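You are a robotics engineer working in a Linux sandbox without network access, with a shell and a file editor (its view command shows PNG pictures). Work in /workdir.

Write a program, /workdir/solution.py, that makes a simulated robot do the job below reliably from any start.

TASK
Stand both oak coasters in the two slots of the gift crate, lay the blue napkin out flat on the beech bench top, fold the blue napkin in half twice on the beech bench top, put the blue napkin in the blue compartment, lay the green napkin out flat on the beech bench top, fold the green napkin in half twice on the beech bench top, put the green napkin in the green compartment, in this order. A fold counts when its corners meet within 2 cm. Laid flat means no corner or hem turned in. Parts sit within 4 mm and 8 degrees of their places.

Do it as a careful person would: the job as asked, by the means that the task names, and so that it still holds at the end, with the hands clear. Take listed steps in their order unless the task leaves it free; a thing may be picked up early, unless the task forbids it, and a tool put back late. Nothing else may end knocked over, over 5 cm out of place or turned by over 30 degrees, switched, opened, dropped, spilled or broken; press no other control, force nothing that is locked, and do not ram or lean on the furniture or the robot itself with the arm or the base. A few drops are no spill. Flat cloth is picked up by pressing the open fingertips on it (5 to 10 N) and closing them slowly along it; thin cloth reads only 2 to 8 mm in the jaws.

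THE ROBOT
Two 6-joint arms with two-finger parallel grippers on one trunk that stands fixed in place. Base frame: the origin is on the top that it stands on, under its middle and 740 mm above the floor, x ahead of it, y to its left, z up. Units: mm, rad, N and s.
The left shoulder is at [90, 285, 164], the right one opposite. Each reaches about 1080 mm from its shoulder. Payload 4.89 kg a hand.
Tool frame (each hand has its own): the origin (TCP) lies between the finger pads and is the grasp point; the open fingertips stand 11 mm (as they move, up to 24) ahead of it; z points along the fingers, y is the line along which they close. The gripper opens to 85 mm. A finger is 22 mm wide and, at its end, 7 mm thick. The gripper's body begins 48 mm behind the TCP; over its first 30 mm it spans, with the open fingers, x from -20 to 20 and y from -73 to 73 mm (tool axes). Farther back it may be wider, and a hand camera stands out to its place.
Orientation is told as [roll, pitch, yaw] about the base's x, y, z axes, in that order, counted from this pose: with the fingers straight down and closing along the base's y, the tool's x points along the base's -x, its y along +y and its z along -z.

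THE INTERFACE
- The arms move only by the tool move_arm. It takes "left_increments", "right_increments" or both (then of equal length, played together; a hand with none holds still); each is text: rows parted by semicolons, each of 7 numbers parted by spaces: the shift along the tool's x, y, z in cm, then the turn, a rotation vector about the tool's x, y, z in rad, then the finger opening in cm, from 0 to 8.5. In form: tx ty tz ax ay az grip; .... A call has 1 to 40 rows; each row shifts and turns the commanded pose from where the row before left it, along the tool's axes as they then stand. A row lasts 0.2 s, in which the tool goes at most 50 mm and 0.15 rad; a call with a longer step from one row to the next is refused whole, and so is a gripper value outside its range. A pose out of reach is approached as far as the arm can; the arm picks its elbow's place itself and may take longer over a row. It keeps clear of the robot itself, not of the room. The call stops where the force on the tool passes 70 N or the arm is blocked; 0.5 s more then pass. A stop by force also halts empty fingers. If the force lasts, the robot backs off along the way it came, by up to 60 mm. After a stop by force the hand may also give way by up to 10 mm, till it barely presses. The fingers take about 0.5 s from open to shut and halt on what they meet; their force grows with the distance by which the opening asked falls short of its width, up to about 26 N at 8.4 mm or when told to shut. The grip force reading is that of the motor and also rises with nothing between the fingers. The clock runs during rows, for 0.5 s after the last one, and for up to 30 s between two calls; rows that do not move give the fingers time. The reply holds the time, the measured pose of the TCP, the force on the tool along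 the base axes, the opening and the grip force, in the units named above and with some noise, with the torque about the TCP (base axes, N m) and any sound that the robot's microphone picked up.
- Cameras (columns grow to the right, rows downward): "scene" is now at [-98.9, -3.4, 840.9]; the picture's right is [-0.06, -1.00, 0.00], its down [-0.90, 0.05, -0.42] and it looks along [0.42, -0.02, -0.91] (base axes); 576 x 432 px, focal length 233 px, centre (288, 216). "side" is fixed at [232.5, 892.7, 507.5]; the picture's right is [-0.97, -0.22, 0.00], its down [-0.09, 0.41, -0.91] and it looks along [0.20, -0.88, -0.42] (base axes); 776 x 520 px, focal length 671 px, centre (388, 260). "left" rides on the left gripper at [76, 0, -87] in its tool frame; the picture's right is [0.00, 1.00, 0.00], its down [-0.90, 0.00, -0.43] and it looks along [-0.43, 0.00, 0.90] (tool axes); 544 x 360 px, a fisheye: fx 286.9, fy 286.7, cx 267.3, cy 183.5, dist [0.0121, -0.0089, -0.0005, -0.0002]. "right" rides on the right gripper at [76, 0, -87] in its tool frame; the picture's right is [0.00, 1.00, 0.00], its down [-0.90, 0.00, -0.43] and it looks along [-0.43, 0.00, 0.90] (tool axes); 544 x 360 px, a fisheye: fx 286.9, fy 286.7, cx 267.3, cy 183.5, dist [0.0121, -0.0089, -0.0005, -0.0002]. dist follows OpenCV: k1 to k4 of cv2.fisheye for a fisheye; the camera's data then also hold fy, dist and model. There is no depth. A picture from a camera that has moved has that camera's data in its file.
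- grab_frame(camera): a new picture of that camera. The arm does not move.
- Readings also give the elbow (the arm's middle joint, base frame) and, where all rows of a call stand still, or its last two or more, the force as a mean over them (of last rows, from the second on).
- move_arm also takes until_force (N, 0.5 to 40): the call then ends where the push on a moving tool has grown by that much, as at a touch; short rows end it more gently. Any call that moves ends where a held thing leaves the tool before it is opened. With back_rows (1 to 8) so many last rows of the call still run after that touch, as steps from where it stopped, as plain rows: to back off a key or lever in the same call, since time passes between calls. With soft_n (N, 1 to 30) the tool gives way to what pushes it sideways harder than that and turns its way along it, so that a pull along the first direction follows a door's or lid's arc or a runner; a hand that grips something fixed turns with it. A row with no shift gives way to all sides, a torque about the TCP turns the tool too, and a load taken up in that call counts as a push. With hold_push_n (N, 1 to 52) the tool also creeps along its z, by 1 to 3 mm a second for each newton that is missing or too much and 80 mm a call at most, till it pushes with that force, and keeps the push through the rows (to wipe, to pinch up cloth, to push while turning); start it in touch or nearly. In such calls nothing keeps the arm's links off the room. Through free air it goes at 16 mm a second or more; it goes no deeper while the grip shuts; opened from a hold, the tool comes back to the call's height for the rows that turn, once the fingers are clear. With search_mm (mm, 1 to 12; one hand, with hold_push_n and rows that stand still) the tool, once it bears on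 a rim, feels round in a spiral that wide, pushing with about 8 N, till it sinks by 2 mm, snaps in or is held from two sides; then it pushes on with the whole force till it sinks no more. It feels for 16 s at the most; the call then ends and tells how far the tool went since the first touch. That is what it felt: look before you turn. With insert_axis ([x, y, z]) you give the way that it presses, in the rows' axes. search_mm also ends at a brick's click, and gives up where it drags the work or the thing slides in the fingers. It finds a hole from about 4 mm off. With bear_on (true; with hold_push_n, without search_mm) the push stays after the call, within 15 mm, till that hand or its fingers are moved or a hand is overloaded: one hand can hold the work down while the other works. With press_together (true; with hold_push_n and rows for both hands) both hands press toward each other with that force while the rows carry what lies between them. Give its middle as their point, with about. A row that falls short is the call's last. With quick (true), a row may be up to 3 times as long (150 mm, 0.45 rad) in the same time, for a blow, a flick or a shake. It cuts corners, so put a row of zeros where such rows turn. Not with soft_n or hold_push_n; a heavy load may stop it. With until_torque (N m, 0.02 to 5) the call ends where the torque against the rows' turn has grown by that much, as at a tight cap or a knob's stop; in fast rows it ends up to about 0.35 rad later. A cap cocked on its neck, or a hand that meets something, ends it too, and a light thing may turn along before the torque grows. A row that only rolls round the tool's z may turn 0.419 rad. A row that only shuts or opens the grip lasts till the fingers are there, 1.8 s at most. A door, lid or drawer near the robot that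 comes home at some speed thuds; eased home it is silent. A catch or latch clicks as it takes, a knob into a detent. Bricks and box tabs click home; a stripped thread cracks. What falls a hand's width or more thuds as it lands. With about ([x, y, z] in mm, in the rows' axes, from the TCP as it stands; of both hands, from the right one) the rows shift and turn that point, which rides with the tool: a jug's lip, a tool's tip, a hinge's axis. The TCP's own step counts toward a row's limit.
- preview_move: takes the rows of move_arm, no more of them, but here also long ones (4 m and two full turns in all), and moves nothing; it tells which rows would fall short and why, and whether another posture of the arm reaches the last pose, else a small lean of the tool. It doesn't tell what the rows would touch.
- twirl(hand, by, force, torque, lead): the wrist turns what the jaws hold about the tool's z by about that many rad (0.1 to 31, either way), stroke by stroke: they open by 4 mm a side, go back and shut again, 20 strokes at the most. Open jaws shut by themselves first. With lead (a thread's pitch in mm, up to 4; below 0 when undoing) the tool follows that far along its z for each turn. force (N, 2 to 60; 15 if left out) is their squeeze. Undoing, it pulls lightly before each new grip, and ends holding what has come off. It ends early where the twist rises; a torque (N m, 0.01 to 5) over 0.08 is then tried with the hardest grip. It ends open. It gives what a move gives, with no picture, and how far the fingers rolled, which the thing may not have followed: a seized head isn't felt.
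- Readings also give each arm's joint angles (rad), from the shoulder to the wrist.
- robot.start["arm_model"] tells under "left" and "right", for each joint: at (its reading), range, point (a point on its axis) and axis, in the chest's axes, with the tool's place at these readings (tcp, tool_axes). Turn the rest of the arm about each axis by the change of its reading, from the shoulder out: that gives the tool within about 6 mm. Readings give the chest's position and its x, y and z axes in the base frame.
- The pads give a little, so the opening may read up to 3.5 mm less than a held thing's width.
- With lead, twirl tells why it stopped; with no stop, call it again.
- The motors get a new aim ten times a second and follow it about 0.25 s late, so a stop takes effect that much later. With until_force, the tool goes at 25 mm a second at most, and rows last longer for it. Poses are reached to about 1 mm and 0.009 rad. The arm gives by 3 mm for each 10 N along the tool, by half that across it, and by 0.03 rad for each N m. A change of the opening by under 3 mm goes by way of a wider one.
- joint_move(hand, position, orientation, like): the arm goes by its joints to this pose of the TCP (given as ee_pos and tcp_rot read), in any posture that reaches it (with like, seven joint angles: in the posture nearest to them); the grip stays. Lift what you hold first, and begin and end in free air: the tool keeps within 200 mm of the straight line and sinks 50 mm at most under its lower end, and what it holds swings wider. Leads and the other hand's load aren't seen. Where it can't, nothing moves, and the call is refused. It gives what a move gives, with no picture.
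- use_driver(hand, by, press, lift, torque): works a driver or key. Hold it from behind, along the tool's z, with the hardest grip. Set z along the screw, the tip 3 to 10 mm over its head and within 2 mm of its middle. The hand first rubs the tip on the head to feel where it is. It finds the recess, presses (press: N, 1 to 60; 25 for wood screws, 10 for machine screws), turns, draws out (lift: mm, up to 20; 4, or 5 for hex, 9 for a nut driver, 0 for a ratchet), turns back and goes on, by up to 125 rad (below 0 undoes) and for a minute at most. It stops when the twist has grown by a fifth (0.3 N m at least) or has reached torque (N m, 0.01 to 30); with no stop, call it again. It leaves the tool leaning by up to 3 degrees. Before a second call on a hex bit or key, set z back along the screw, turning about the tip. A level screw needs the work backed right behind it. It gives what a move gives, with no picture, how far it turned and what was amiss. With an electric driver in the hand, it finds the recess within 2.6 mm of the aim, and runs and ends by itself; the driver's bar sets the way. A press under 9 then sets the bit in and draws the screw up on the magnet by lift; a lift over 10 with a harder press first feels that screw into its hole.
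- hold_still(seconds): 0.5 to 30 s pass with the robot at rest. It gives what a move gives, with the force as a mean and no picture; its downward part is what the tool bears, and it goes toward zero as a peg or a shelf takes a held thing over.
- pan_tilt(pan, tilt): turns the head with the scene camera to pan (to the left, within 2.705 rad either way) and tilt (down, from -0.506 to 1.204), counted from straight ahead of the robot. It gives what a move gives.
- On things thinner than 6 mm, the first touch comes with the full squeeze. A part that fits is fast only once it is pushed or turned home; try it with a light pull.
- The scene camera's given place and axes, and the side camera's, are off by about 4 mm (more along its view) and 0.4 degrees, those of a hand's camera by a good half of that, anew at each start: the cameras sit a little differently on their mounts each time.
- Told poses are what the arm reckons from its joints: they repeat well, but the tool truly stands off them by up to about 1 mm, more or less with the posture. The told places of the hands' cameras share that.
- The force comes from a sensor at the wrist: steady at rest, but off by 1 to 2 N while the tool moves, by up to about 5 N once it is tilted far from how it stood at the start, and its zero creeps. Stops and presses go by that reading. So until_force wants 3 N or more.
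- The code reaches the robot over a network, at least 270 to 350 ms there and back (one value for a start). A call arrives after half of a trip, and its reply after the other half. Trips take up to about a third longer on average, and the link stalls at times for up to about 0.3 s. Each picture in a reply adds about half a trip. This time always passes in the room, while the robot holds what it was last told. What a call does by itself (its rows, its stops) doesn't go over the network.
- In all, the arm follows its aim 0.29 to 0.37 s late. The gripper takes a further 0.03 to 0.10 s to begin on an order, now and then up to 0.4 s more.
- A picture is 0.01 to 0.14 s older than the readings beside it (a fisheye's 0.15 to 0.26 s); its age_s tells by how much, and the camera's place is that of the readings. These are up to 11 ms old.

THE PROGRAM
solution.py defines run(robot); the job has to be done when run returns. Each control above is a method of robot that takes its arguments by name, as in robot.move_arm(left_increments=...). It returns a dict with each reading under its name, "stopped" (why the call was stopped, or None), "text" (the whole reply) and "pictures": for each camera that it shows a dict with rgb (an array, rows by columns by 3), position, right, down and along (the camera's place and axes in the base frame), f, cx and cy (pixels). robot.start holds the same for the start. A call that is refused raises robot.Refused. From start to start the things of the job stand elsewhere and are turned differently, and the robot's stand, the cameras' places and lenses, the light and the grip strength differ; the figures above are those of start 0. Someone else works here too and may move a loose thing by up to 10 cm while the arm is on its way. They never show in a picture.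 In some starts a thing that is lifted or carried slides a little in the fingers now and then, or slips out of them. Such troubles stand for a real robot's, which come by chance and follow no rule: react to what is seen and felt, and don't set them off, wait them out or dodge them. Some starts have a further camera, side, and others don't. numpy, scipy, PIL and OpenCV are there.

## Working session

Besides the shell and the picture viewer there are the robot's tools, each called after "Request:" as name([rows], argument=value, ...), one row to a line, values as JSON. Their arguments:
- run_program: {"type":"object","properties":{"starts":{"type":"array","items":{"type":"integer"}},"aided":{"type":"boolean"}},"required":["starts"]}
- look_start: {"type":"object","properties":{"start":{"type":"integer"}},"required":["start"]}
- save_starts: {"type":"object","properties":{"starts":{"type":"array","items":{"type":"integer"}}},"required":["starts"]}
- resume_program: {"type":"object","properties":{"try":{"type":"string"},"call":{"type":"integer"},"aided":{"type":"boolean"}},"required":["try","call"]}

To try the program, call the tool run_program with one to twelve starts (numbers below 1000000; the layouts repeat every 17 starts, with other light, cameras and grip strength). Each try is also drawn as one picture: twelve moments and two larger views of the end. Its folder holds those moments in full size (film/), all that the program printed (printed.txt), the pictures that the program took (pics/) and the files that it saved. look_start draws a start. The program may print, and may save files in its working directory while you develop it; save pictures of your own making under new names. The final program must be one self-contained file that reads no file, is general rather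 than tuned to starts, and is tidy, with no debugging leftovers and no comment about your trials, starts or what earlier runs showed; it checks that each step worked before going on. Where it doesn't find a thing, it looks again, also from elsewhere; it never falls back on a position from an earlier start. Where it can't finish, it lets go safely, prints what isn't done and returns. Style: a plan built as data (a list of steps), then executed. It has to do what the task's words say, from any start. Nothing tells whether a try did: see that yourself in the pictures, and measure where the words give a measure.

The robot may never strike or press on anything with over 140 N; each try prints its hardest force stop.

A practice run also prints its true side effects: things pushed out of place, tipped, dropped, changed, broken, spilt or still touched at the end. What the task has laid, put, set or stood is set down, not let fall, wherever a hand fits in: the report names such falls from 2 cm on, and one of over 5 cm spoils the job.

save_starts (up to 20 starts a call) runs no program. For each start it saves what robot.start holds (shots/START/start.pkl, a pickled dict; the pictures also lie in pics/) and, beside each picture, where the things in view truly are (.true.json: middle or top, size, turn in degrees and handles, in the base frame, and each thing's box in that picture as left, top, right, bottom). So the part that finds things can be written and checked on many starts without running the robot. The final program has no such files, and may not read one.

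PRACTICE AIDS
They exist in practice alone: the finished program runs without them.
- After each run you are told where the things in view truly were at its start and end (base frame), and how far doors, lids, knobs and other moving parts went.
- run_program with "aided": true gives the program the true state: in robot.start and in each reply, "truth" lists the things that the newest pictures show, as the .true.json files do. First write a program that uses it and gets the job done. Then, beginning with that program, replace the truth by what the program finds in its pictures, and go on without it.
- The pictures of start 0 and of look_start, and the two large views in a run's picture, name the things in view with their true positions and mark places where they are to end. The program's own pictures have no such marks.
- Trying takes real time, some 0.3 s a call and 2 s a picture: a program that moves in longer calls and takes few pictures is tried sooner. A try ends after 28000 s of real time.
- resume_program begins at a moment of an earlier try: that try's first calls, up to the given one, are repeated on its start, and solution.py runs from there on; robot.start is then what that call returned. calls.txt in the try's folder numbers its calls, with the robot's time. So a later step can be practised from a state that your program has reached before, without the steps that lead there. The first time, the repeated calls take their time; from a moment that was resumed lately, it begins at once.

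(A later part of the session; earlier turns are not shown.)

```bash
cd /workdir && cat src/napkin.py
```

```text
from bench import *  #src
# ---------------------------------------------------------------- handling cloth

CLOTH_HOLD = 0.3  # the least opening that tells of cloth in the jaws
DIAMOND = 160.0  # how far a napkin that is folded twice hangs below the fingers that hold its centre

# A place to pinch: the point between the fingertips, the way into the cloth, the tool's yaw and how it leans aside.
Grip = namedtuple("Grip", "point inward yaw splay", defaults=[np.zeros(2)])


def fingers_at(grip, shift, height, opening, lean=np.zeros(2)):
    """The pose with the fingertips over a grip's point plus a shift, their lowest edge at height, leaning that way."""
    axes = turned(grip.yaw)
    for way in (grip.splay, lean):
        axes = Rotation.from_rotvec(np.cross(UP, np.r_[way, 0])).as_matrix() @ axes
    height += np.abs(axes[2, :2]) @ [11, opening / 2 + 7]
    return Pose(np.r_[grip.point + shift, height] - axes[:, 2] * tip_ahead(opening), axes, opening)


def pressing_rows(poses):
    """Rows that change only the opening take seconds each; a slight shift along the fingers' edge keeps them short."""
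    return [pose.but(by=pose.axes[:, 0] * 0.6 * (i % 2)) for i, pose in enumerate(poses)]


def hem_grips(a, b):
    """Grips for both hands near the ends of the hem from a to b, which has the cloth on its left; the nearer first."""
    along = unit(b - a)
    inward, yaw = left_of(along), nearest_angle(bearing(along), 0, np.pi)
    ends = sorted([a + 20 * along + 32 * inward, b - 20 * along + 32 * inward], key=lambda end: end @ heading(yaw))
    return {hand: Grip(end, inward, yaw) for hand, end in zip(HANDS if yaw < 0 else HANDS[::-1], ends)}


class ClothMoves:
    """The ways in which the hands pick cloth up, carry it and lay it down."""

    def __init__(self, bench):
        self.bench, self.arms = bench, bench.arms

    def grips_now(self, hands, inward):
        aim = self.arms.aim
        return {hand: Grip(aim[hand].fingertips()[:2], inward, aim[hand].yaw(hand)) for hand in hands}

    def press_through(self, legs, press):
        """Goes through the legs, a row each, with the fingertips pressed on the bench."""
        self.arms.play({hand: pressing_rows([leg[hand] for leg in legs]) for hand in legs[0]}, hold_push_n=press)

    def pinch(self, grips, opening=40.0, press=7.0, level=0.0, clear=14.0, slide=0.0, lean=0.0):
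        """Presses the open fingertips on the cloth and shuts them; with slide 1, the inner one keeps its place."""
        arms = self.arms

        def at(height, gap=opening):
            return {hand: fingers_at(grip, grip.inward * slide * (opening - gap) / 2, height, gap, -grip.inward * lean)
                    for hand, grip in grips.items()}

        arms.route(at(125), at(level + 4 + clear))
        arms.move(at(level + 4), step=5, until_force=8)
        short = max(arms.aim[hand].pos[2] - pose.pos[2] for hand, pose in at(level + 4).items())
        gaps = [opening] * 7 + list(np.linspace(opening, 0, 9)) + [0, 0]
        self.press_through([at(level + 4 + short, gap) for gap in gaps], press)
        say(arms, "pinched", COLOUR[0], grips)  #dev
        arms.holding = {hand: CLOTH_HOLD for hand in grips if arms.opening(hand) > CLOTH_HOLD}
        return len(arms.holding) == len(grips)

    def unpinch(self, grips, opening=44.0, slide=0.0):
        """Presses the fingertips on the bench and opens them, which draws the pleat flat."""
        arms = self.arms
        arms.holding.clear()
        gaps = [0] * 5 + list(np.linspace(0, opening, 12)) + [opening] * 2
        self.press_through([{hand: fingers_at(grip, -grip.inward * slide * gap / 2, 4, gap)
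                             for hand, grip in grips.items()} for gap in gaps], 4)
        self.lift_off(grips)

    def lift_off(self, hands):
        aim = self.arms.aim
        self.arms.move({hand: aim[hand].but(by=15 * UP) for hand in hands}, step=5)
        self.arms.route({hand: aim[hand].but(z=130) for hand in hands})

    def stretch(self, left, right):
        """Presses a hand on each of two opposite hems and draws them apart till the cloth between lies smooth."""
        out, slack = unit(left - right), max(SIDE - length(left - right), 0)
        grips = {"left": Grip(left - 4 * out, -out, bearing(-out)), "right": Grip(right + 4 * out, out, bearing(out))}

        def at(gone, height):
            return {hand: fingers_at(grip, -grip.inward * gone, height, 50) for hand, grip in grips.items()}

        self.arms.route(at(0, 110), at(0, 25))
        self.arms.move(at(0, 4), step=7)
        self.press_through([at(part * (slack / 2 + 5), 4) for part in np.clip(np.arange(-5, 10) / 7, 0, 1)], 5)
        self.lift_off(HANDS)

    def release(self, hands, way):
        """Lets go, and strokes the cloth that stood in the jaws down along way with the trailing finger."""
        grips = self.grips_now(hands, -way)

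        def at(gone, height, gap):
            return {hand: fingers_at(grip, way * gone, height, gap) for hand, grip in grips.items()}

        self.arms.holding.clear()
        self.arms.move(at(1, 8, 12), at(2, 8, 24), at(4, 7, 32), at(14, 5, 32), at(35, 4, 32), at(33, 30, 32), step=9)
        self.arms.route(at(10, 110, 50))

    def draw_taut(self, most):
        """Moves the hands apart till the cloth between them pulls."""
        aim = self.arms.aim
        out = unit((aim["left"].pos - aim["right"].pos) * [1, 1, 0])
        self.arms.move({hand: aim[hand].but(by=out * OUTWARD[hand] * most / 2) for hand in HANDS}, step=3, until_force=3)
        say(self.arms, "taut", COLOUR[0])  #dev

    def hang(self, holder):
        """Holds the napkin up in front of the other hand."""
        arms, taker = self.arms, OTHER[holder]
        middle = mid_yaw(holder, hang_pose(holder).pos)
        high = hang_pose(holder, np.clip(arms.aim[holder].yaw(holder), middle - 2.7, middle + 2.7))
        arms.route({holder: arms.aim[holder].but(z=380)}, {holder: high, taker: halfway(taker)}, {taker: lookout(taker)})

    def scan(self, holder, colour):
        """Turns the hanging napkin before the other hand's camera; gives the points of its body."""
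        arms, taker = self.arms, OTHER[holder]
        first = arms.aim[holder].yaw(holder)
        way = 1.0 if first < mid_yaw(holder, arms.aim[holder].pos) else -1.0
        shots = []
        for k in range(6):
            arms.route({holder: hang_pose(holder, first + way * k * np.pi / 6)})
            view, hold = self.bench.look(taker), arms.measured(holder)
            shots.append((view, silhouette(view, self.bench.backdrops[taker], colour),
                          hold.pos - TIP * UP, hold.yaw(holder)))
        return carve(shots)

    def take_hem(self, holder, body, face):
        """The other hand takes the hanging napkin by a hem, on the side that brings this face of it underneath."""
        arms, taker, bite = self.arms, OTHER[holder], 25.0
        low = body[:, 2].min()
        tip = body[body[:, 2] < low + 6]
        tip = tip[np.linalg.norm(tip - tip[tip[:, 2].argmin()], axis=1) < 25].mean(0)[:2]

        def layer(rise):
            flat = body[np.abs(body[:, 2] - low - rise) < 4.5, :2]
            return flat[np.linalg.norm(flat - tip, axis=1) < 1.2 * rise + 15]

        rise = float(np.clip(-low - 205, 50, 80))
        cut, spine = layer(rise), tip * (1 + rise / low)
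        if not len(cut) or not len(layer(40)):
            return False
        look = lookout(taker)
        ahead, axis = heading(look.yaw(taker)), fit_line(layer(40))[1]
        middle, now = mid_yaw(holder, arms.aim[holder].pos), arms.aim[holder].yaw(holder)
        options = []
        for out in (axis, -axis):
            reach = (cut - spine) @ out
            edge = cut[reach > reach.max() - bite].mean(0)
            edge += out * (reach.max() - 4 - (edge - spine) @ out)
            yaw = nearest_angle(bearing(-ahead) - bearing(out), middle)
            cost = abs(yaw - now) * 4 - min(reach.max(), 65) - 100 * OUTWARD[taker] * cross(out, face)
            cost += 1000 * (abs(yaw - middle) > 2.9)
            options.append((cost, yaw, edge - out * bite))
        _, yaw, spot = min(options, key=lambda option: option[0])
        log("take: length %.0f" % -low, "tip", tip, "spot", spot, "costs", [round(o[0]) for o in options], "cross %.2f" % cross(axis, face))  #dev
        hold = hang_pose(holder, yaw)
        target = hold.fingertips() + spin(yaw) @ np.r_[spot, low + rise]
        grip = Pose(target - look.axes[:, 2] * (TIP - 4), look.axes, OPEN)
        ready = grip.but(by=-np.r_[ahead, 0] * ((grip.pos - look.pos)[:2] @ ahead))
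        arms.route({holder: hold, taker: ready})
        arms.route({taker: grip}, step=25)
        arms.move({taker: grip.but(grip=0)})
        say(arms, "taken", COLOUR[0])  #dev
        if arms.opening(taker) > CLOTH_HOLD:
            arms.holding[taker] = CLOTH_HOLD
        else:
            arms.route({taker: look})
        return taker in arms.holding

    def spread_and_lay(self, holder):
        """Brings both hands level, draws the napkin taut and drags it on to the bench, toward the robot."""
        arms, taker, way = self.arms, OTHER[holder], heading(np.pi)
        span = length(arms.aim[holder].fingertips() - arms.aim[taker].fingertips()) - 30
        places = {hand: [372, 20 * OUTWARD[holder] + span / 2 * OUTWARD[hand], 320] for hand in HANDS}
        yaws = {taker: -np.pi / 2 * OUTWARD[taker]}
        swung = arms.aim[holder].yaw(holder) + yaws[taker] - lookout(taker).yaw(taker)
        middle = mid_yaw(holder, places[holder])
        yaws[holder] = np.clip(swung, middle - 2.5, middle + 2.5)
        arms.route({hand: Pose(places[hand], turned(yaws[hand]), 0) for hand in HANDS}, step=35, turn=0.12)
        self.draw_taut(90)
        grips = self.grips_now(HANDS, -way)

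        def at(gone, height):
            return {hand: fingers_at(grip, way * gone, height, 0) for hand, grip in grips.items()}

        arms.route(at(0, 225), step=35)
        arms.move(at(12, 200), at(65, 180), at(210, 35), at(235, 8), step=18)
        self.release(HANDS, way)
        return way

    def lay_by_hem(self, grips):
        """Lifts the napkin by the hem that is pinched and drags it on to the bench, along the crate."""
        arms = self.arms
        near, far = grips.values()
        middle, half = (near.point + far.point) / 2, length(far.point - near.point) / 2 - 4
        way = np.array([0.0, np.sign(cross(near.inward, heading(near.yaw)))])
        goal = np.array([WORK_SPOT[0] - 5, -165 * way[1]])

        def swung(part, z):
            frame = Place(middle + (goal - middle) * part ** np.array([0.6, 2.0]), near.yaw * (1 - part))
            return {hand: Pose([*frame.at([x, 0]), z], turned(frame.yaw), 0) for hand, x in zip(grips, (-half, half))}

        arms.route(swung(0, 250), step=35)
        arms.move(*[swung(part, 265) for part in ramp(max(abs(near.yaw) / 0.13, length(goal - middle) / 25, 7))])
        self.draw_taut(30)
        taut = self.grips_now(HANDS, -way)

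        def at(gone, height):
            return {hand: fingers_at(grip, way * gone, height, 0) for hand, grip in taut.items()}

        arms.move(at(0, 223), at(30, 203), at(110, 173), at(280, 40), at(298, 30), at(288, 4), step=16)
        say(arms, "down", COLOUR[0])  #dev
        self.unpinch(self.grips_now(HANDS, -way), slide=1.0)
        return way

    def drape(self, grips, path, level, lean):
        """Lays what hangs from the grips down along a path of (way gone, height, share of the lean); lets go."""
        def at(gone, height, share=1.0, gap=0.0):
            return {hand: fingers_at(grip, grip.inward * gone, level + height, gap, grip.inward * lean * share)
                    for hand, grip in grips.items()}

        self.arms.route(at(*path[0]), step=20)
        say(self.arms, "lifted", COLOUR[0], grips)  #dev
        self.arms.move(*[at(*point) for point in path[1:]], at(0, 4.5), step=12)
        say(self.arms, "down", COLOUR[0], grips)  #dev
        self.arms.holding.clear()
        self.arms.move(at(1, 4, gap=12), at(3, 4, gap=24), at(3 + 40 * lean, 30, gap=28), step=8)
        self.arms.route(at(3 + 55 * lean, 125, 0, 40))

    def halve(self, grips, end):
        """Lifts the line that halves the napkin and lays both halves down together, with that line at end."""
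        self.arms.route({hand: fingers_at(grip, 0, 135, 0) for hand, grip in grips.items()}, step=20)
        ends = {hand: grip._replace(point=grip.point + grip.inward * ((end - grip.point) @ grip.inward))
                for hand, grip in grips.items()}
        self.drape(ends, [(-150, 140, 0), (-140, 118, 0), (-100, 97, 0.33), (-30, 27, 1)], 0.0, 0.5)

    def hang_by_centre(self, grips):
        """Lifts the line that halves the halved napkin and tips it till all corners hang below the right hand."""
        arms, holder, guide = self.arms, grips["right"], grips["left"]
        along, span = unit(guide.point - holder.point), length(guide.point - holder.point) - VAR["slack"]

        def at(part, gap=0.0):
            tip = VAR["tip"] * part ** VAR["power"]
            shift, height = along * 105 * np.sin(tip), 3 + 112 * part
            return {"left": fingers_at(guide, shift, height - 11 * np.sin(tip), gap, along * tip),
                    "right": fingers_at(holder._replace(point=guide.point), shift - along * span * np.cos(tip),
                                        height + span * np.sin(tip), 0, along * tip)}

        arms.move(*[at(part) for part in np.linspace(0.1, 1, 10)], step=14)
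        say(arms, "tipped", COLOUR[0])  #dev
        if VAR["shots"]: shot(arms, "g-tipped", ["left"])  #dev
        del arms.holding["left"]
        loose = at(1, 26)["left"]
        arms.move({"left": loose}, {"left": loose.but(by=-50 * loose.axes[:, 2])}, step=10)
        hanging = holder._replace(splay=holder.splay + along * np.pi / 4)
        arms.route({"left": parked("left"), "right": fingers_at(hanging, along * 90, DIAMOND + 25, 0)}, step=25)
        return hanging

    def lay_diamond(self, hand, end, level, run_up, lean):
        """Draws the corners that hang from the hand on to a surface and lays the napkin's centre down at end."""
        path = [(-run_up - 12, DIAMOND + 40, 0), (-run_up, DIAMOND + 4, 0), (-run_up + 42, DIAMOND - 16, 0),
                (-100, 118, 0.33), (-25, 35, 1)]
        self.drape({hand: end}, path, level + 4, lean)

    def set_down(self):
        """Lays whatever cloth is still held on the bench, with one hand."""
        arms = self.arms
        aloft = [hand for hand in arms.holding if arms.aim[hand].pos[2] > 70]
        holder = max(aloft, key=lambda hand: arms.aim[hand].pos[2], default=None)
        arms.holding = {holder: CLOTH_HOLD} if holder else {}
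        if holder:
            arms.park([OTHER[holder]])
            way = np.array([0.0, OUTWARD[holder]])
            grip = Grip(np.array([WORK_SPOT[0], 0.0]), -way, 0.0)
            arms.route({holder: arms.aim[holder].but(z=max(arms.aim[holder].pos[2], 380))},
                       {holder: fingers_at(grip, -140 * way, 355, 0)})
            arms.move(*[{holder: fingers_at(grip, way * y, z, 0)} for y, z in ((-120, 270), (120, 8))], step=20)
            self.release([holder], way)


# ---------------------------------------------------------------- the napkins

class Napkin:
    """One napkin on its way from a heap to its compartment."""

    def __init__(self, moves, colour):
        self.moves, self.bench, self.arms, self.colour = moves, moves.bench, moves.arms, colour
        self.side = "left" if COMPARTMENT_Y[colour] > 0 else "right"
        self.outline = None  # as last seen; None once it may have moved
        self.handled = False
        self.held_side = np.zeros(2)  # the side by which it was last laid down is a fold more often than a hem
        self.hem_lays = 0  # since it was last shaken out
        self.stretched = False  # since it was last laid down
        self.misses = []  # places where a pinch caught nothing

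    def look_at(self, spot):
        """The patch of its colour that is nearest to a spot, seen from above that spot."""
        hand = "left" if spot[1] > -130 else "right"
        place = np.minimum(spot + [42, 0], [560, np.inf])
        place = ARM_BASE[hand] + unit(place - ARM_BASE[hand]) * max(length(place - ARM_BASE[hand]), 300)
        self.arms.route({hand: Pose([*place, 300], turned(0, 0.15), OPEN), OTHER[hand]: parked(OTHER[hand])})
        view = self.bench.look(hand)
        mask = colour_mask(view, self.colour, zoom=2)
        view.blank(mask, self.bench.compartment(self.colour), (COMPARTMENT + 4,) * 2, [RIM_TOP], zoom=2)
        found = [outline for outline in patches(view, mask, self.colour, 3.0)
                 if 60 < outline.middle[0] < 720 and abs(outline.middle[1] - self.bench.crate.middle[1]) < 600
                 and min(length(outline.middle - base) for base in ARM_BASE.values()) > 170]
        return max(found, key=lambda outline: outline.depth(spot), default=None)

    def look_round(self, spot):
        for _ in range(3):
            outline = self.look_at(spot)
            if outline is None or length(outline.middle - spot) < 50:
                break
            spot = outline.middle
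        return outline

    def find(self):
        beside = np.array([0, 280 * OUTWARD[self.side]])
        outline = self.look_round(WORK_SPOT if self.handled else self.bench.crate.at(beside))
        if outline is None:
            crate = self.bench.look_at_crate()
            outline = self.bench.contents(self.colour)
            for spot in (crate.at(beside), WORK_SPOT, crate.middle, crate.at(-beside)):
                outline = outline or self.look_round(spot)
        if outline is None:
            raise Trouble(f"the {self.colour} napkin is not to be seen")
        return outline

    def seen(self):
        if self.outline is None:
            COLOUR[0] = self.colour + " napkin"  #dev
            self.outline = self.find()
            q = self.outline.quad()  #dev
            say(self.arms, "seen area %.2f quad %s sides %s dents %s" % (self.outline.area / SIDE ** 2, q.round().astype(int).tolist(), side_lengths(q).round(), self.outline.dents(q).round()), COLOUR[0], [])  #dev
        return self.outline

    def take_in_hand(self):
        """The outline to work by, which is out of date from then on."""
        outline, self.outline = self.seen(), None
        return outline

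    def have_room(self, grips, opening=40.0):
        return all(self.bench.has_room(hand, grip.point, grip.yaw, opening) for hand, grip in grips.items())

    def pinch(self, grips, **options):
        """Pinches with each hand, or else smooths the pleats out again."""
        if not self.moves.pinch(grips, **options):
            self.misses += [grip.point for grip in grips.values()]
            self.moves.unpinch(grips)
            raise Trouble("the pinch did not catch the cloth")
        self.handled, self.stretched, self.misses = True, False, []

    def missed_near(self, point):
        return sum(length(point - miss) < 20 for miss in self.misses)

    # laying it out

    def best_tip(self, outline):
        """The hand and the grip for the most corner-like tip of the outline, or else for any part of the cloth."""
        places = [(corner.doubt + rank, corner.tip + corner.inward * inset, corner.inward, bearing(corner.inward) + turn)
                  for corner in outline.corners() for rank, inset, turn in ((0, 16, np.pi / 2), (0.7, 22, 0))]
        inside = grid(*[np.arange(low, high, 15.0) for low, high in zip(outline.points.min(0), outline.points.max(0))])
        places += [(30 - outline.depth(point) / 5, point, unit(outline.middle - point), self.bench.crate.yaw + turn)
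                   for point in inside.reshape(-1, 2) if outline.depth(point) > 6 for turn in (0, np.pi / 2)]
        options = []
        for cost, point, inward, across in places:
            for hand in HANDS:
                middle = mid_yaw(hand, point)
                for yaw in nearest_angle(across + np.array([0, np.pi]), middle):
                    worry = 10 * self.missed_near(point) + abs(yaw - middle) / 20 - OUTWARD[hand] * point[1] / 1000
                    options.append((cost + worry, hand, Grip(point, inward, yaw)))
        for _, hand, grip in sorted(options, key=lambda option: option[0]):
            if OUTWARD[hand] * grip.point[1] > -160 and self.have_room({hand: grip}):
                log("tip %.1f" % _, hand, grip.point, "yaw %.2f" % grip.yaw)  #dev
                return hand, grip
        raise Trouble(f"there is no room to pinch the {self.colour} napkin")

    def best_hem(self, outline, square):
        """Grips for the stretch of the outline that is most surely a free hem; None if none is sure enough."""
        if square:
            corners = outline.quad()
            hems = [((dent + abs(SIDE - length(b - a)) / 2) / 5, a, b)
                    for dent, (a, b) in zip(outline.dents(corners), sides(corners))]
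        else:
            hems = outline.hems()
        options = []
        for doubt, a, b in hems:
            grips = hem_grips(a, b)
            doubt += (3 if square else 12) * max(cross(self.held_side, unit(b - a)) - 0.5, 0)
            doubt += 4 * sum(self.missed_near(grip.point) for grip in grips.values())
            if doubt < 7.5 and self.have_room(grips):
                options.append((doubt, grips))
        log("hems", [(round(float(d), 1), [g.point.round().tolist() for g in gs.values()]) for d, gs in sorted(options, key=lambda o: o[0])[:2]], "square" * int(square), "lays", self.hem_lays)  #dev
        return min(options, key=lambda option: option[0])[1] if options else None

    def shake_out(self, outline):
        """Hangs the napkin up by a tip, takes a hem with the other hand and lays it down spread between the two."""
        holder, grip = self.best_tip(outline)
        self.arms.route({OTHER[holder]: parked(OTHER[holder])})
        self.pinch({holder: grip}, level=2.0, clear=60.0)
        self.hem_lays = 0
        self.moves.hang(holder)
        upper_face = heading(bearing(grip.inward) - grip.yaw)
        for _ in range(3):
            body = self.moves.scan(holder, self.colour)
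            if len(body) and self.moves.take_hem(holder, body, upper_face):
                self.held_side = self.moves.spread_and_lay(holder)
                return
        raise Trouble("the second hand did not catch the hanging napkin")

    def smooth(self, corners):
        far_left, near_left, near_right, far_right = facing(corners, heading(np.pi / 2))
        self.stretched = True
        for part in (0.16, 0.84):
            self.moves.stretch(near_left + (far_left - near_left) * part, near_right + (far_right - near_right) * part)

    def open_up(self):
        """One round of laying out: smoothing it, laying it by a hem if one lies free, or else shaking it out."""
        outline = self.take_in_hand()
        corners = outline.quad()
        spans = side_lengths(corners)
        square = outline.area > 0.76 * SIDE ** 2 and spans.min() > SIDE - 65 and spans.max() < SIDE + 20
        if square and self.hem_lays and not self.stretched and self.is_squarely_placed(corners):
            log("SMOOTH")  #dev
            return self.smooth(corners)
        grips = self.best_hem(outline, square) if self.hem_lays < 3 else None
        if grips is None:
            return self.shake_out(outline)
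        self.pinch(grips)
        self.hem_lays += 1
        self.held_side = self.moves.lay_by_hem(grips)

    def is_squarely_placed(self, corners):
        grips = self.first_fold(corners)
        return abs(grips["left"].yaw) < 0.3 and abs(corners.mean(0)[1]) < 90 and self.have_room(grips)

    def is_flat(self):
        outline = self.seen()
        corners = outline.quad()
        spans = side_lengths(corners)
        return (self.stretched and spans.min() > SIDE - 13 and spans.max() < SIDE + 12
                and outline.dents(corners).max() < 8 and self.is_squarely_placed(corners))

    # folding it

    @staticmethod
    def first_fold(corners):
        """Grips on the line that halves the flat napkin from near to far."""
        a, b, c, d = facing(corners, heading(np.pi / 2))
        near, far = (b + c) / 2, (a + d) / 2
        along = unit(far - near)
        way, yaw = -left_of(along), bearing(along)
        return {"left": Grip(near + 22 * along, way, yaw), "right": Grip(far - 22 * along, way, yaw)}

    @staticmethod
    def second_fold(corners):
        """Grips on the line that halves the halved napkin; the right hand, at its folded edge, leans outward."""
        far_right, far_left, near_left, near_right = facing(corners, heading(0))
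        open_end, centre = (far_left + near_left) / 2, (far_right + near_right) / 2
        centre += 0.7 * (meeting(open_end, left_of(far_left - near_left), far_right, near_right - far_right) - centre)
        along = unit(open_end - centre)
        way = -left_of(along)
        return {"left": Grip(open_end - 22 * along - VAR["bias"] * way, way, bearing(-along)),
                "right": Grip(centre + 19 * along - VAR["bias"] * way, way, bearing(along), -0.5 * along)}

    def fold_once(self):
        grips = self.first_fold(self.take_in_hand().quad())
        self.pinch(grips)
        self.moves.halve(grips, np.array([WORK_SPOT[0], -55.0]))

    def fold_again(self):
        grips = self.second_fold(self.take_in_hand().quad())
        self.pinch(grips, press=4.0, opening=VAR["open2"])
        hanging = self.moves.hang_by_centre(grips)
        if VAR["shots"]: peek(self.arms, "right", "h-hanging")  #dev
        self.moves.lay_diamond("right", hanging._replace(point=np.array([325.0, 0.0])), 0.0, 190.0, VAR["lean"])

    def pick_up_by_centre(self, hand):
        """Takes the folded napkin by the corner where both folds meet, which lies farthest from the robot."""
        corners = self.take_in_hand().quad()
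        centre = corners[corners[:, 0].argmax()]
        inward, bite, opening = unit(corners.mean(0) - centre), VAR["bite"], VAR["bite"] + 16
        grip = Grip(centre + (bite - opening / 2) * inward, inward, bearing(inward) + OUTWARD[hand] * np.pi / 2)
        self.arms.route({OTHER[hand]: parked(OTHER[hand])})
        self.pinch({hand: grip}, opening=opening, press=VAR["press3"], level=-1.0, clear=25.0, slide=1.0, lean=VAR["scoop"])
        if VAR["shots"]: shot(self.arms, "k-regrip", [hand])  #dev
        self.arms.move(*[{hand: fingers_at(grip, inward * back, height, 0)}
                         for back, height in ((20, 30), (60, 110), (130, DIAMOND + 25))], step=16)
        return grip._replace(inward=-inward)

    def even_out(self):
        """Lets the corners hang below the centre once more, where they draw level with each other."""
        grip = self.pick_up_by_centre("right")
        if VAR["shots"]: peek(self.arms, "right", "l-rehung")  #dev
        self.moves.lay_diamond("right", Grip(np.array([325.0, 0.0]), heading(0), np.pi / 2), 0.0, 190.0, VAR["lean"])

    def is_halved(self):
        outline = self.seen()
        corners = facing(outline.quad(), heading(-np.pi / 2))
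        excess = side_lengths(corners) - np.tile([SIDE, SIDE / 2 - 2], 2)
        return excess.min() > -10 and excess.max() < 11 and outline.dents(corners).max() < 12

    def is_quartered(self):
        outline = self.seen()
        corners = outline.quad()
        excess = side_lengths(corners) - SIDE / 2
        return excess.min() > -8 and excess.max() < 10 and outline.dents(corners).max() < 10

    # putting it away

    def stow(self):
        """Lays the folded napkin into its compartment along the diagonal, its corners first."""
        hand, home = self.side, self.bench.compartment(self.colour)
        way = heading(home.yaw - OUTWARD[hand] * np.pi / 4)
        end = Grip(home.middle + VAR["end"] * way, way, bearing(way) - OUTWARD[hand] * np.pi / 2)
        self.pick_up_by_centre(hand)
        self.arms.route({hand: self.arms.aim[hand].but(z=DIAMOND + 90)},
                        {hand: fingers_at(end, -180 * way, DIAMOND + 65, 0)}, step=30)
        self.moves.lay_diamond(hand, end, FLOOR_TOP, 168.0, 0.15)

    def is_stowed(self):
        """Whether it lies in its compartment, still as small as a napkin that is folded twice."""
        self.bench.look_at_crate()
        self.outline, contents = None, self.bench.contents(self.colour)
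        if contents: say(self.arms, "contents area %.0f box %s at %s" % (contents.area, side_lengths(contents.box()).round(), self.bench.compartment(self.colour).local(contents.middle).round()), COLOUR[0], [])  #dev
        return contents is not None and contents.area > 6000 and side_lengths(contents.box()).max() < 175
```

```bash
cd /workdir && cat src/geo.py src/motion.py src/bench.py
```

```text
"""Packs the gift crate: two coasters into its slots, two napkins laid out, folded twice and put away.

Lengths are in mm and angles in rad, in the robot's base frame.
"""
import re
from collections import namedtuple
from functools import partial

import cv2
import numpy as np
from scipy import ndimage
from scipy.spatial.transform import Rotation

SIDE = 250.0  # of a napkin
CRATE = np.array([90.0, 198.0])  # half its length and width
COMPARTMENT = 84.0  # half its side
COMPARTMENT_Y = {"green": 108.0, "blue": -108.0}
SLOT_Y = 12.25
RIM_TOP, FLOOR_TOP = 36.0, 6.0
COASTER_TOP = 98.0  # as it stands in its holder
WORK_SPOT = np.array([230.0, 0.0])  # the stretch of bench before the crate that both hands reach
UP = np.array([0.0, 0.0, 1.0])


class Trouble(Exception):
    """A step did not go as planned."""


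# ---------------------------------------------------------------- geometry

def length(v):
    return float(np.linalg.norm(v))


def unit(v):
    return v / max(length(v), 1e-9)


def heading(angle):
    return np.array([np.cos(angle), np.sin(angle)])


def bearing(v):
    return float(np.arctan2(v[1], v[0]))


def left_of(v):
    return np.array([-v[1], v[0]])


def cross(a, b):
    return a[..., 0] * b[..., 1] - a[..., 1] * b[..., 0]


def nearest_angle(angle, middle, period=2 * np.pi):
    return (angle - middle + period / 2) % period - period / 2 + middle


def spin(angle):
    return Rotation.from_euler("z", angle).as_matrix()


def degrees_within(most, step):
    return np.radians(np.arange(-most, most + step / 2, step))


def grid(*marks):
    return np.stack(np.meshgrid(*marks, indexing="ij"), -1)


def meeting(a, u, b, v):
    """Where the line through a along u meets that through b along v."""
    return a + u * cross(b - a, v) / (cross(u, v) or 1e-9)


def fit_line(points):
    """A point on the best line, its direction from the first point to the last, and the scatter about it."""
    middle = points.mean(0)
    _, spread, axes = np.linalg.svd(points - middle, full_matrices=False)
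    return middle, axes[0] * np.sign(axes[0] @ (points[-1] - points[0]) + 1e-9), spread[-1] / np.sqrt(len(points))


def sides(corners):
    return list(zip(corners, np.roll(corners, -1, 0)))


def side_lengths(corners):
    return np.array([length(b - a) for a, b in sides(corners)])


def facing(corners, way):
    """The corners in an order that begins with the two of the side that faces that way."""
    return np.roll(corners, -int(np.argmax([(a + b) @ way for a, b in sides(corners)])), 0)


class Place:
    """A middle and a turn on the bench; score tells how well a picture bore it out."""

    def __init__(self, middle, yaw, score=0.0):
        self.middle, self.yaw, self.score = np.array(middle, float), float(yaw), score
        self.axes = np.array([heading(yaw), left_of(heading(yaw))])

    def at(self, points):
        return self.middle + np.asarray(points, float) @ self.axes

    def local(self, points):
        return (np.asarray(points, float) - self.middle) @ self.axes.T

    def clearance(self, points, half):
        """How far the nearest of the points stays outside a box that is centred here."""
        return (np.abs(self.local(points)) - half).max(-1).min()


class View:
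    """A picture with its camera's place and lens."""

    def __init__(self, picture):
        self.rgb = np.ascontiguousarray(picture["rgb"])
        self.pos = np.array(picture["position"], float)
        u, _, vt = np.linalg.svd(np.array([picture["right"], picture["down"], picture["along"]], float))
        self.axes = u @ vt
        self.f = np.array([picture["f"], picture.get("fy", picture["f"])], float)
        self.c = np.array([picture["cx"], picture["cy"]], float)
        self.dist = np.array(picture["dist"], float) if picture.get("model") == "fisheye" else None

    def bend(self, theta):
        t2, k = theta * theta, self.dist
        return theta * (1 + t2 * (k[0] + t2 * (k[1] + t2 * (k[2] + t2 * k[3]))))

    def project(self, points):
        q = (np.asarray(points, float) - self.pos) @ self.axes.T
        if self.dist is None:
            xy = q[..., :2] / np.maximum(q[..., 2:], 1e-3)
        else:
            r = np.maximum(np.linalg.norm(q[..., :2], axis=-1, keepdims=True), 1e-9)
            xy = q[..., :2] / r * self.bend(np.minimum(np.arctan2(r, q[..., 2:]), 1.5))
        return xy * self.f + self.c

    def rays(self, pixels):
        xy = (np.asarray(pixels, float) - self.c) / self.f
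        if self.dist is None:
            d = np.concatenate([xy, np.ones_like(xy[..., :1])], -1)
        else:
            r = np.maximum(np.linalg.norm(xy, axis=-1, keepdims=True), 1e-9)
            theta = r.copy()
            for _ in range(6):
                theta += r - self.bend(theta)
            d = np.concatenate([xy / r * np.sin(theta), np.cos(theta)], -1)
        d = d @ self.axes
        return d / np.linalg.norm(d, axis=-1, keepdims=True)

    def on_level(self, pixels, z):
        """The points of the level z that these pixels show."""
        d = self.rays(pixels)
        return (self.pos + d * ((z - self.pos[2]) / np.minimum(d[..., 2:], -1e-3)))[..., :2]

    def pixels(self, points, z):
        return self.project(np.concatenate([points, np.full_like(points[..., :1], z)], -1))

    def sample(self, image, points, z):
        """An image's values at a grid of points on the level z; zero where the camera does not see them."""
        return cv2.remap(image, self.pixels(points, z).astype(np.float32), None, cv2.INTER_LINEAR)

    def blank(self, image, place, half, levels, zoom=1):
        """Clears the part of an image, enlarged by zoom, that shows a box."""
        points = place.at(grid(*[np.linspace(-h, h, 9) for h in half]).reshape(-1, 2))
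        pixels = np.concatenate([self.pixels(points, z) for z in levels])
        cv2.fillConvexPoly(image, cv2.convexHull(np.round(pixels * zoom).astype(np.int32)), 0)
from geo import *  #src
# ---------------------------------------------------------------- moving the arms

HANDS = ("left", "right")
OUTWARD = {"left": 1.0, "right": -1.0}
OTHER = {"left": "right", "right": "left"}
ARM_BASE = {hand: np.array([60.0, 420.0 * OUTWARD[hand]]) for hand in HANDS}
FINGERS_DOWN = np.diag([-1.0, 1.0, -1.0])
OPEN = 85.0
TIP = 24.0  # how far the shut fingertips stand ahead of the TCP


def turned(yaw=0.0, pitch=0.0, roll=0.0):
    """Tool axes for an orientation as the robot tells it."""
    return Rotation.from_euler("xyz", [roll, pitch, yaw]).as_matrix() @ FINGERS_DOWN


def turn_between(a, b):
    return Rotation.from_matrix(a.T @ b).as_rotvec()


def tip_ahead(opening):
    """How far the fingertips stand ahead of the TCP."""
    return np.sqrt(56.8 ** 2 - (opening / 2 - 5.4) ** 2) - 32.0


def mid_yaw(hand, pos):
    """The yaw at which the last wrist joint is in the middle of its range, with the tool upright at pos."""
    reach = np.asarray(pos)[:2] - ARM_BASE[hand]
    return bearing(reach) + OUTWARD[hand] * np.arcsin(min(127.0 / length(reach), 1.0))


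def ramp(rows):
    """Parts of a way, for a move that speeds up and slows down and needs so many rows at full speed."""
    speeds = np.ones(int(np.ceil(rows)) + 1)
    speeds[[0, -1]] = 0.5
    return np.cumsum(speeds) / speeds.sum()


class Pose:
    """A tool pose with a finger opening."""

    def __init__(self, pos, axes, grip):
        self.pos, self.axes, self.grip = np.array(pos, float), axes, float(grip)

    def but(self, by=0.0, z=None, axes=None, grip=None):
        new = Pose(self.pos + by, self.axes if axes is None else axes, self.grip if grip is None else grip)
        if z is not None:
            new.pos[2] = z
        return new

    def spun(self, angle):
        return self.but(axes=spin(angle) @ self.axes)

    def toward(self, other, part):
        turn = Rotation.from_rotvec(turn_between(self.axes, other.axes) * part).as_matrix()
        return Pose(self.pos + (other.pos - self.pos) * part, self.axes @ turn,
                    self.grip + (other.grip - self.grip) * part)

    def yaw(self, hand):
        """The yaw, unwrapped to lie within the range of that hand's wrist."""
        return nearest_angle(bearing(-self.axes[:, 0]), mid_yaw(hand, self.pos))

    def fingertips(self):
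        return self.pos + self.axes[:, 2] * tip_ahead(self.grip)


def parked(hand):
    return Pose([330, 290 * OUTWARD[hand], 300], turned(-0.8 * OUTWARD[hand]), OPEN)


def halfway(hand):
    """A pose between an upright tool and one that looks across to the other hand."""
    return Pose([330, 150 * OUTWARD[hand], 310], turned(-1.08 * OUTWARD[hand], -0.5), OPEN)


def rows_text(start, poses):
    rows = []
    for pose in poses:
        shift = start.axes.T @ (pose.pos - start.pos) / 10
        values = [*shift, *turn_between(start.axes, pose.axes), np.clip(pose.grip, 0, OPEN) / 10]
        rows.append(" ".join(f"{value:.5f}" for value in values))
        start = pose
    return ";".join(rows)


def straight_tracks(start, goals, step, turn):
    """Even rows from the start poses to the goals."""
    count = int(np.ceil(max(max(length(goal.pos - start[hand].pos) / step, 1e-6,
                                length(turn_between(start[hand].axes, goal.axes)) / turn)
                            for hand, goal in goals.items())))
    return {hand: [start[hand].toward(goal, (i + 1) / count) for i in range(count)] for hand, goal in goals.items()}


def gentle_tracks(start, goals, step, turn):
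    """Rows that begin and end slowly and turn each wrist the way round that its range allows."""
    ways, count = {}, 2
    for hand, goal in goals.items():
        swing = goal.yaw(hand) - start[hand].yaw(hand)
        unswung = goal.spun(-swing)
        ways[hand] = (unswung, swing)
        angle = np.hypot(swing, length(turn_between(start[hand].axes, unswung.axes)))
        count = max(count, length(goal.pos - start[hand].pos) / step, angle / turn)
    return {hand: [start[hand].toward(unswung, part).spun(swing * part) for part in ramp(count)]
            for hand, (unswung, swing) in ways.items()}


class Arms:
    """Both arms, moved by absolute poses. A leg is a dict that gives a pose for each hand that moves."""

    def __init__(self, robot):
        self.robot, self.reply = robot, robot.start
        self.aim = {hand: self.measured(hand) for hand in HANDS}
        self.holding = {}  # for each hand that holds something, the opening below which it has lost it

    def opening(self, hand):
        return self.reply[hand + "_opening"]

    def measured(self, hand):
        roll, pitch, yaw = self.reply[hand + "_tcp_rot"]
        return Pose(self.reply[hand + "_ee_pos"], turned(yaw, pitch, roll), min(self.opening(hand), OPEN))

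    def play(self, tracks, **options):
        """Sends one pose a row for each hand named; tells whether a touch that was watched for ended it."""
        count = len(next(iter(tracks.values())))
        for first in range(0, count, 40):
            part = {hand: track[first:first + 40] for hand, track in tracks.items()}
            texts = {hand + "_increments": rows_text(self.aim[hand], part[hand]) for hand in part}
            self.reply = self.robot.move_arm(**texts, **options)
            stop = self.reply["stopped"]
            for hand in part:
                aim, now = part[hand][-1], self.measured(hand)
                astray = length(now.pos - aim.pos) > 8 or length(turn_between(now.axes, aim.axes)) > 0.05
                if astray and not stop and "hold_push_n" not in options: log("ASTRAY", hand, aim.pos, now.pos, self.reply["text"][:200])  #dev
                self.aim[hand] = now.but(grip=aim.grip) if stop or astray or "hold_push_n" in options else aim
            if stop and "until_force" not in options: log("STOP", stop)  #dev
            self.check_holds()
            if stop and "left the tool" in stop:
                done = first + int(re.search(r"\d+|$", stop).group() or 1)
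                rest = [{hand: track[i] for hand, track in tracks.items()} for i in range(done, count)]
                return bool(rest) and self.move(*rest, **options)
            if stop and "until_force" not in options:
                raise Trouble(stop)
            if stop:
                return True
        return False

    def check_holds(self):
        lost = [hand for hand, least in self.holding.items() if self.opening(hand) < least]
        for hand in lost:
            del self.holding[hand]
        if lost:
            raise Trouble(f"the {lost[0]} hand lost its hold")

    def follow(self, legs, make_tracks, step, turn, options):
        hands = [hand for hand in HANDS if any(hand in leg for leg in legs)]
        last, tracks = dict(self.aim), {hand: [] for hand in hands}
        for leg in legs:
            part = make_tracks(last, {hand: leg.get(hand, last[hand]) for hand in hands}, step, turn)
            for hand in hands:
                tracks[hand] += part[hand]
                last[hand] = part[hand][-1]
        return self.play(tracks, **options)

    def move(self, *legs, step=45.0, turn=0.14, **options):
        """Goes through the legs at an even pace of at most step mm a row."""
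        return self.follow(legs, straight_tracks, step, turn, options)

    def route(self, *legs, step=45.0, turn=0.14, **options):
        """Goes through the legs and slows down at the end of each."""
        return self.follow(legs, gentle_tracks, step, turn, options)

    def park(self, hands=HANDS):
        """Opens these hands a little, lifts them clear and takes them aside."""
        eased = {hand: self.aim[hand].but(grip=max(self.opening(hand), 18)) for hand in hands}
        lifted = {hand: pose.but(z=max(pose.pos[2], 220)) for hand, pose in eased.items()}
        upright = {hand: halfway(hand) for hand in hands if self.aim[hand].axes[2, 2] > -0.8}
        self.route(eased, lifted, upright, {hand: parked(hand) for hand in hands})
from motion import *  #src
from sight import *  #src
# ---------------------------------------------------------------- the bench

FLOOR_POINTS = grid(*[np.arange(-COMPARTMENT, COMPARTMENT + 1, 1.5)] * 2)


def hang_pose(holder, yaw=0.0):
    """Where a hand holds a napkin up for the other one."""
    return Pose([345.0, 160.0 * OUTWARD[holder], 540.0], turned(yaw), 0)


def lookout(taker):
    """From where a hand looks at the napkin that the other one holds up."""
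    yaw = halfway(taker).yaw(taker)
    return Pose([*(hang_pose(OTHER[taker]).pos[:2] - 175 * heading(yaw)), 315], turned(yaw, -1.15), OPEN)


class Bench:
    """What the cameras have told of the bench and the crate."""

    def __init__(self, arms):
        self.arms = arms
        self.camera_error = np.zeros(3)  # of the left hand's camera, in its tool's axes
        self.camera_checked = False
        self.crate = self.crate_view = None
        self.obstacles = []  # low things that the fingers keep off, each a place and half its size
        self.bare_floors = {}
        self.backdrops = {}

    def look(self, camera):
        view = View(self.arms.robot.grab_frame(camera=camera)["pictures"][camera])  #final
        view = snap(self.arms, camera)  #dev
        if camera == "left":
            view.pos -= self.arms.aim["left"].axes @ self.camera_error
        return view

    def search_crate(self):
        """The crate's rough place, as the head's camera sees it."""
        for pan in (None, 0.0, 0.5, -0.5):
            if pan is not None:
                self.arms.route({hand: parked(hand).but(grip=self.arms.aim[hand].grip) for hand in HANDS})
                self.arms.robot.pan_tilt(pan=pan, tilt=1.15)
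            crate = spot_crate(self.look("scene"), Place([400, 0], 0), 400, degrees_within(180, 6))
            log("spot", crate.middle, crate.yaw, crate.score)  #dev
            if crate.score > 1.0:
                return crate
        raise Trouble("the crate is not to be seen")

    def look_at_crate(self, turn=0.0):
        """Finds the crate's exact place from above, with the left hand."""
        self.crate = self.crate or self.search_crate()
        for _ in range(4):
            guess, yaw = self.crate, self.crate.yaw + turn
            above = Pose([*(guess.middle + 15 * heading(yaw)), 200], turned(yaw), self.arms.aim["left"].grip)
            aside = parked("right").but(by=[0, min(guess.middle[1], 0), 0])
            self.arms.route({"left": above, "right": aside})
            self.crate_view = self.look("left")
            rough = spot_crate(self.crate_view, guess, 130, degrees_within(30, 5))
            self.crate = measure_crate(self.crate_view, rough) if rough.score > 0.9 else self.search_crate()
            log("crate", self.crate.middle, "%.1f deg, scores %.2f %.2f" % (np.degrees(self.crate.yaw), rough.score, self.crate.score), "true", truth(self.arms, "plywood gift crate"))  #dev
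            if rough.score > 0.9 and length(self.crate.middle - guess.middle) < 20:
                return self.crate
        raise Trouble("the crate could not be measured")

    def check_camera(self):
        """Finds how far the left hand's camera is off: its error turns with the hand, the crate does not."""
        from_behind, from_before = self.look_at_crate(-np.pi), self.look_at_crate()
        error = (from_before.middle - from_behind.middle) / 2
        log("camera error", error)  #dev
        if length(error) < 12:
            self.camera_error = self.arms.aim["left"].axes.T @ np.r_[error, 0]
            self.camera_checked = True

    def note_backgrounds(self):
        """Takes the pictures against which a napkin shows up later: in its compartment and hanging in the air."""
        self.look_at_crate()
        self.bare_floors = {colour: self.floor_brightness(colour) for colour in COMPARTMENT_Y}
        for taker in HANDS:
            self.arms.route({OTHER[taker]: hang_pose(OTHER[taker]).but(grip=OPEN), taker: halfway(taker)},
                            {taker: lookout(taker)})
            self.backdrops[taker] = self.look(taker)
            self.arms.route({taker: halfway(taker)})
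        self.arms.route({hand: parked(hand) for hand in HANDS})

    def crate_colour(self, xs, ys):
        """The colour of a part of the crate's top in the last look at it."""
        colours = self.crate_view.sample(log_colours(self.crate_view), self.crate.at(grid(xs, ys)), RIM_TOP)
        return np.median(colours, axis=(0, 1))

    def compartment(self, colour):
        return Place(self.crate.at([0, COMPARTMENT_Y[colour]]), self.crate.yaw)

    def floor_brightness(self, colour):
        points = self.compartment(colour).at(FLOOR_POINTS)
        return self.crate_view.sample(log_colours(self.crate_view)[..., 0], points, FLOOR_TOP + 4)

    def contents(self, colour):
        """The outline of what lies in a compartment, by the change from its bare floor; None if nothing does."""
        change = cv2.GaussianBlur(self.floor_brightness(colour) - self.bare_floors[colour], (0, 0), 1.0)
        np.save("change_%s_%d" % (colour, NS[0]), change)  #dev
        mask = cv2.morphologyEx((np.abs(change) > 0.08).astype(np.uint8), cv2.MORPH_OPEN, np.ones((7, 7), np.uint8))
        found = [Outline(self.compartment(colour).at(FLOOR_POINTS[contour[:, 0, 1], contour[:, 0, 0]]))
                 for contour in contours_of(mask)]
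        return max((outline for outline in found if outline.area > 2500), key=lambda o: o.area, default=None)

    def has_room(self, hand, point, yaw, opening):
        """Whether an upright hand reaches down to a point, clear of the crate's walls and of the coasters."""
        frame = Place(point, yaw)
        fingers = frame.at(grid([-13, 13], np.linspace(-1, 1, 5) * (opening / 2 + 9)))
        body = frame.at([(-100, 0), (-76, -25), (-76, 25), (-50, 0), *grid([-20, 20], [-73, -36, 0, 36, 73]).reshape(-1, 2)])
        within = any(np.abs(self.compartment(colour).local(fingers)).max() < COMPARTMENT - 5 for colour in COMPARTMENT_Y)
        return (length(point - ARM_BASE[hand]) > 262 and 85 < point[0] < 660
                and abs(yaw - mid_yaw(hand, point)) < 2.9
                and (within or self.crate.clearance(fingers, CRATE) > 4)
                and self.crate.clearance(body, (52, 30)) > 0
                and all(place.clearance(fingers, half) > 0 for place, half in self.obstacles))
```

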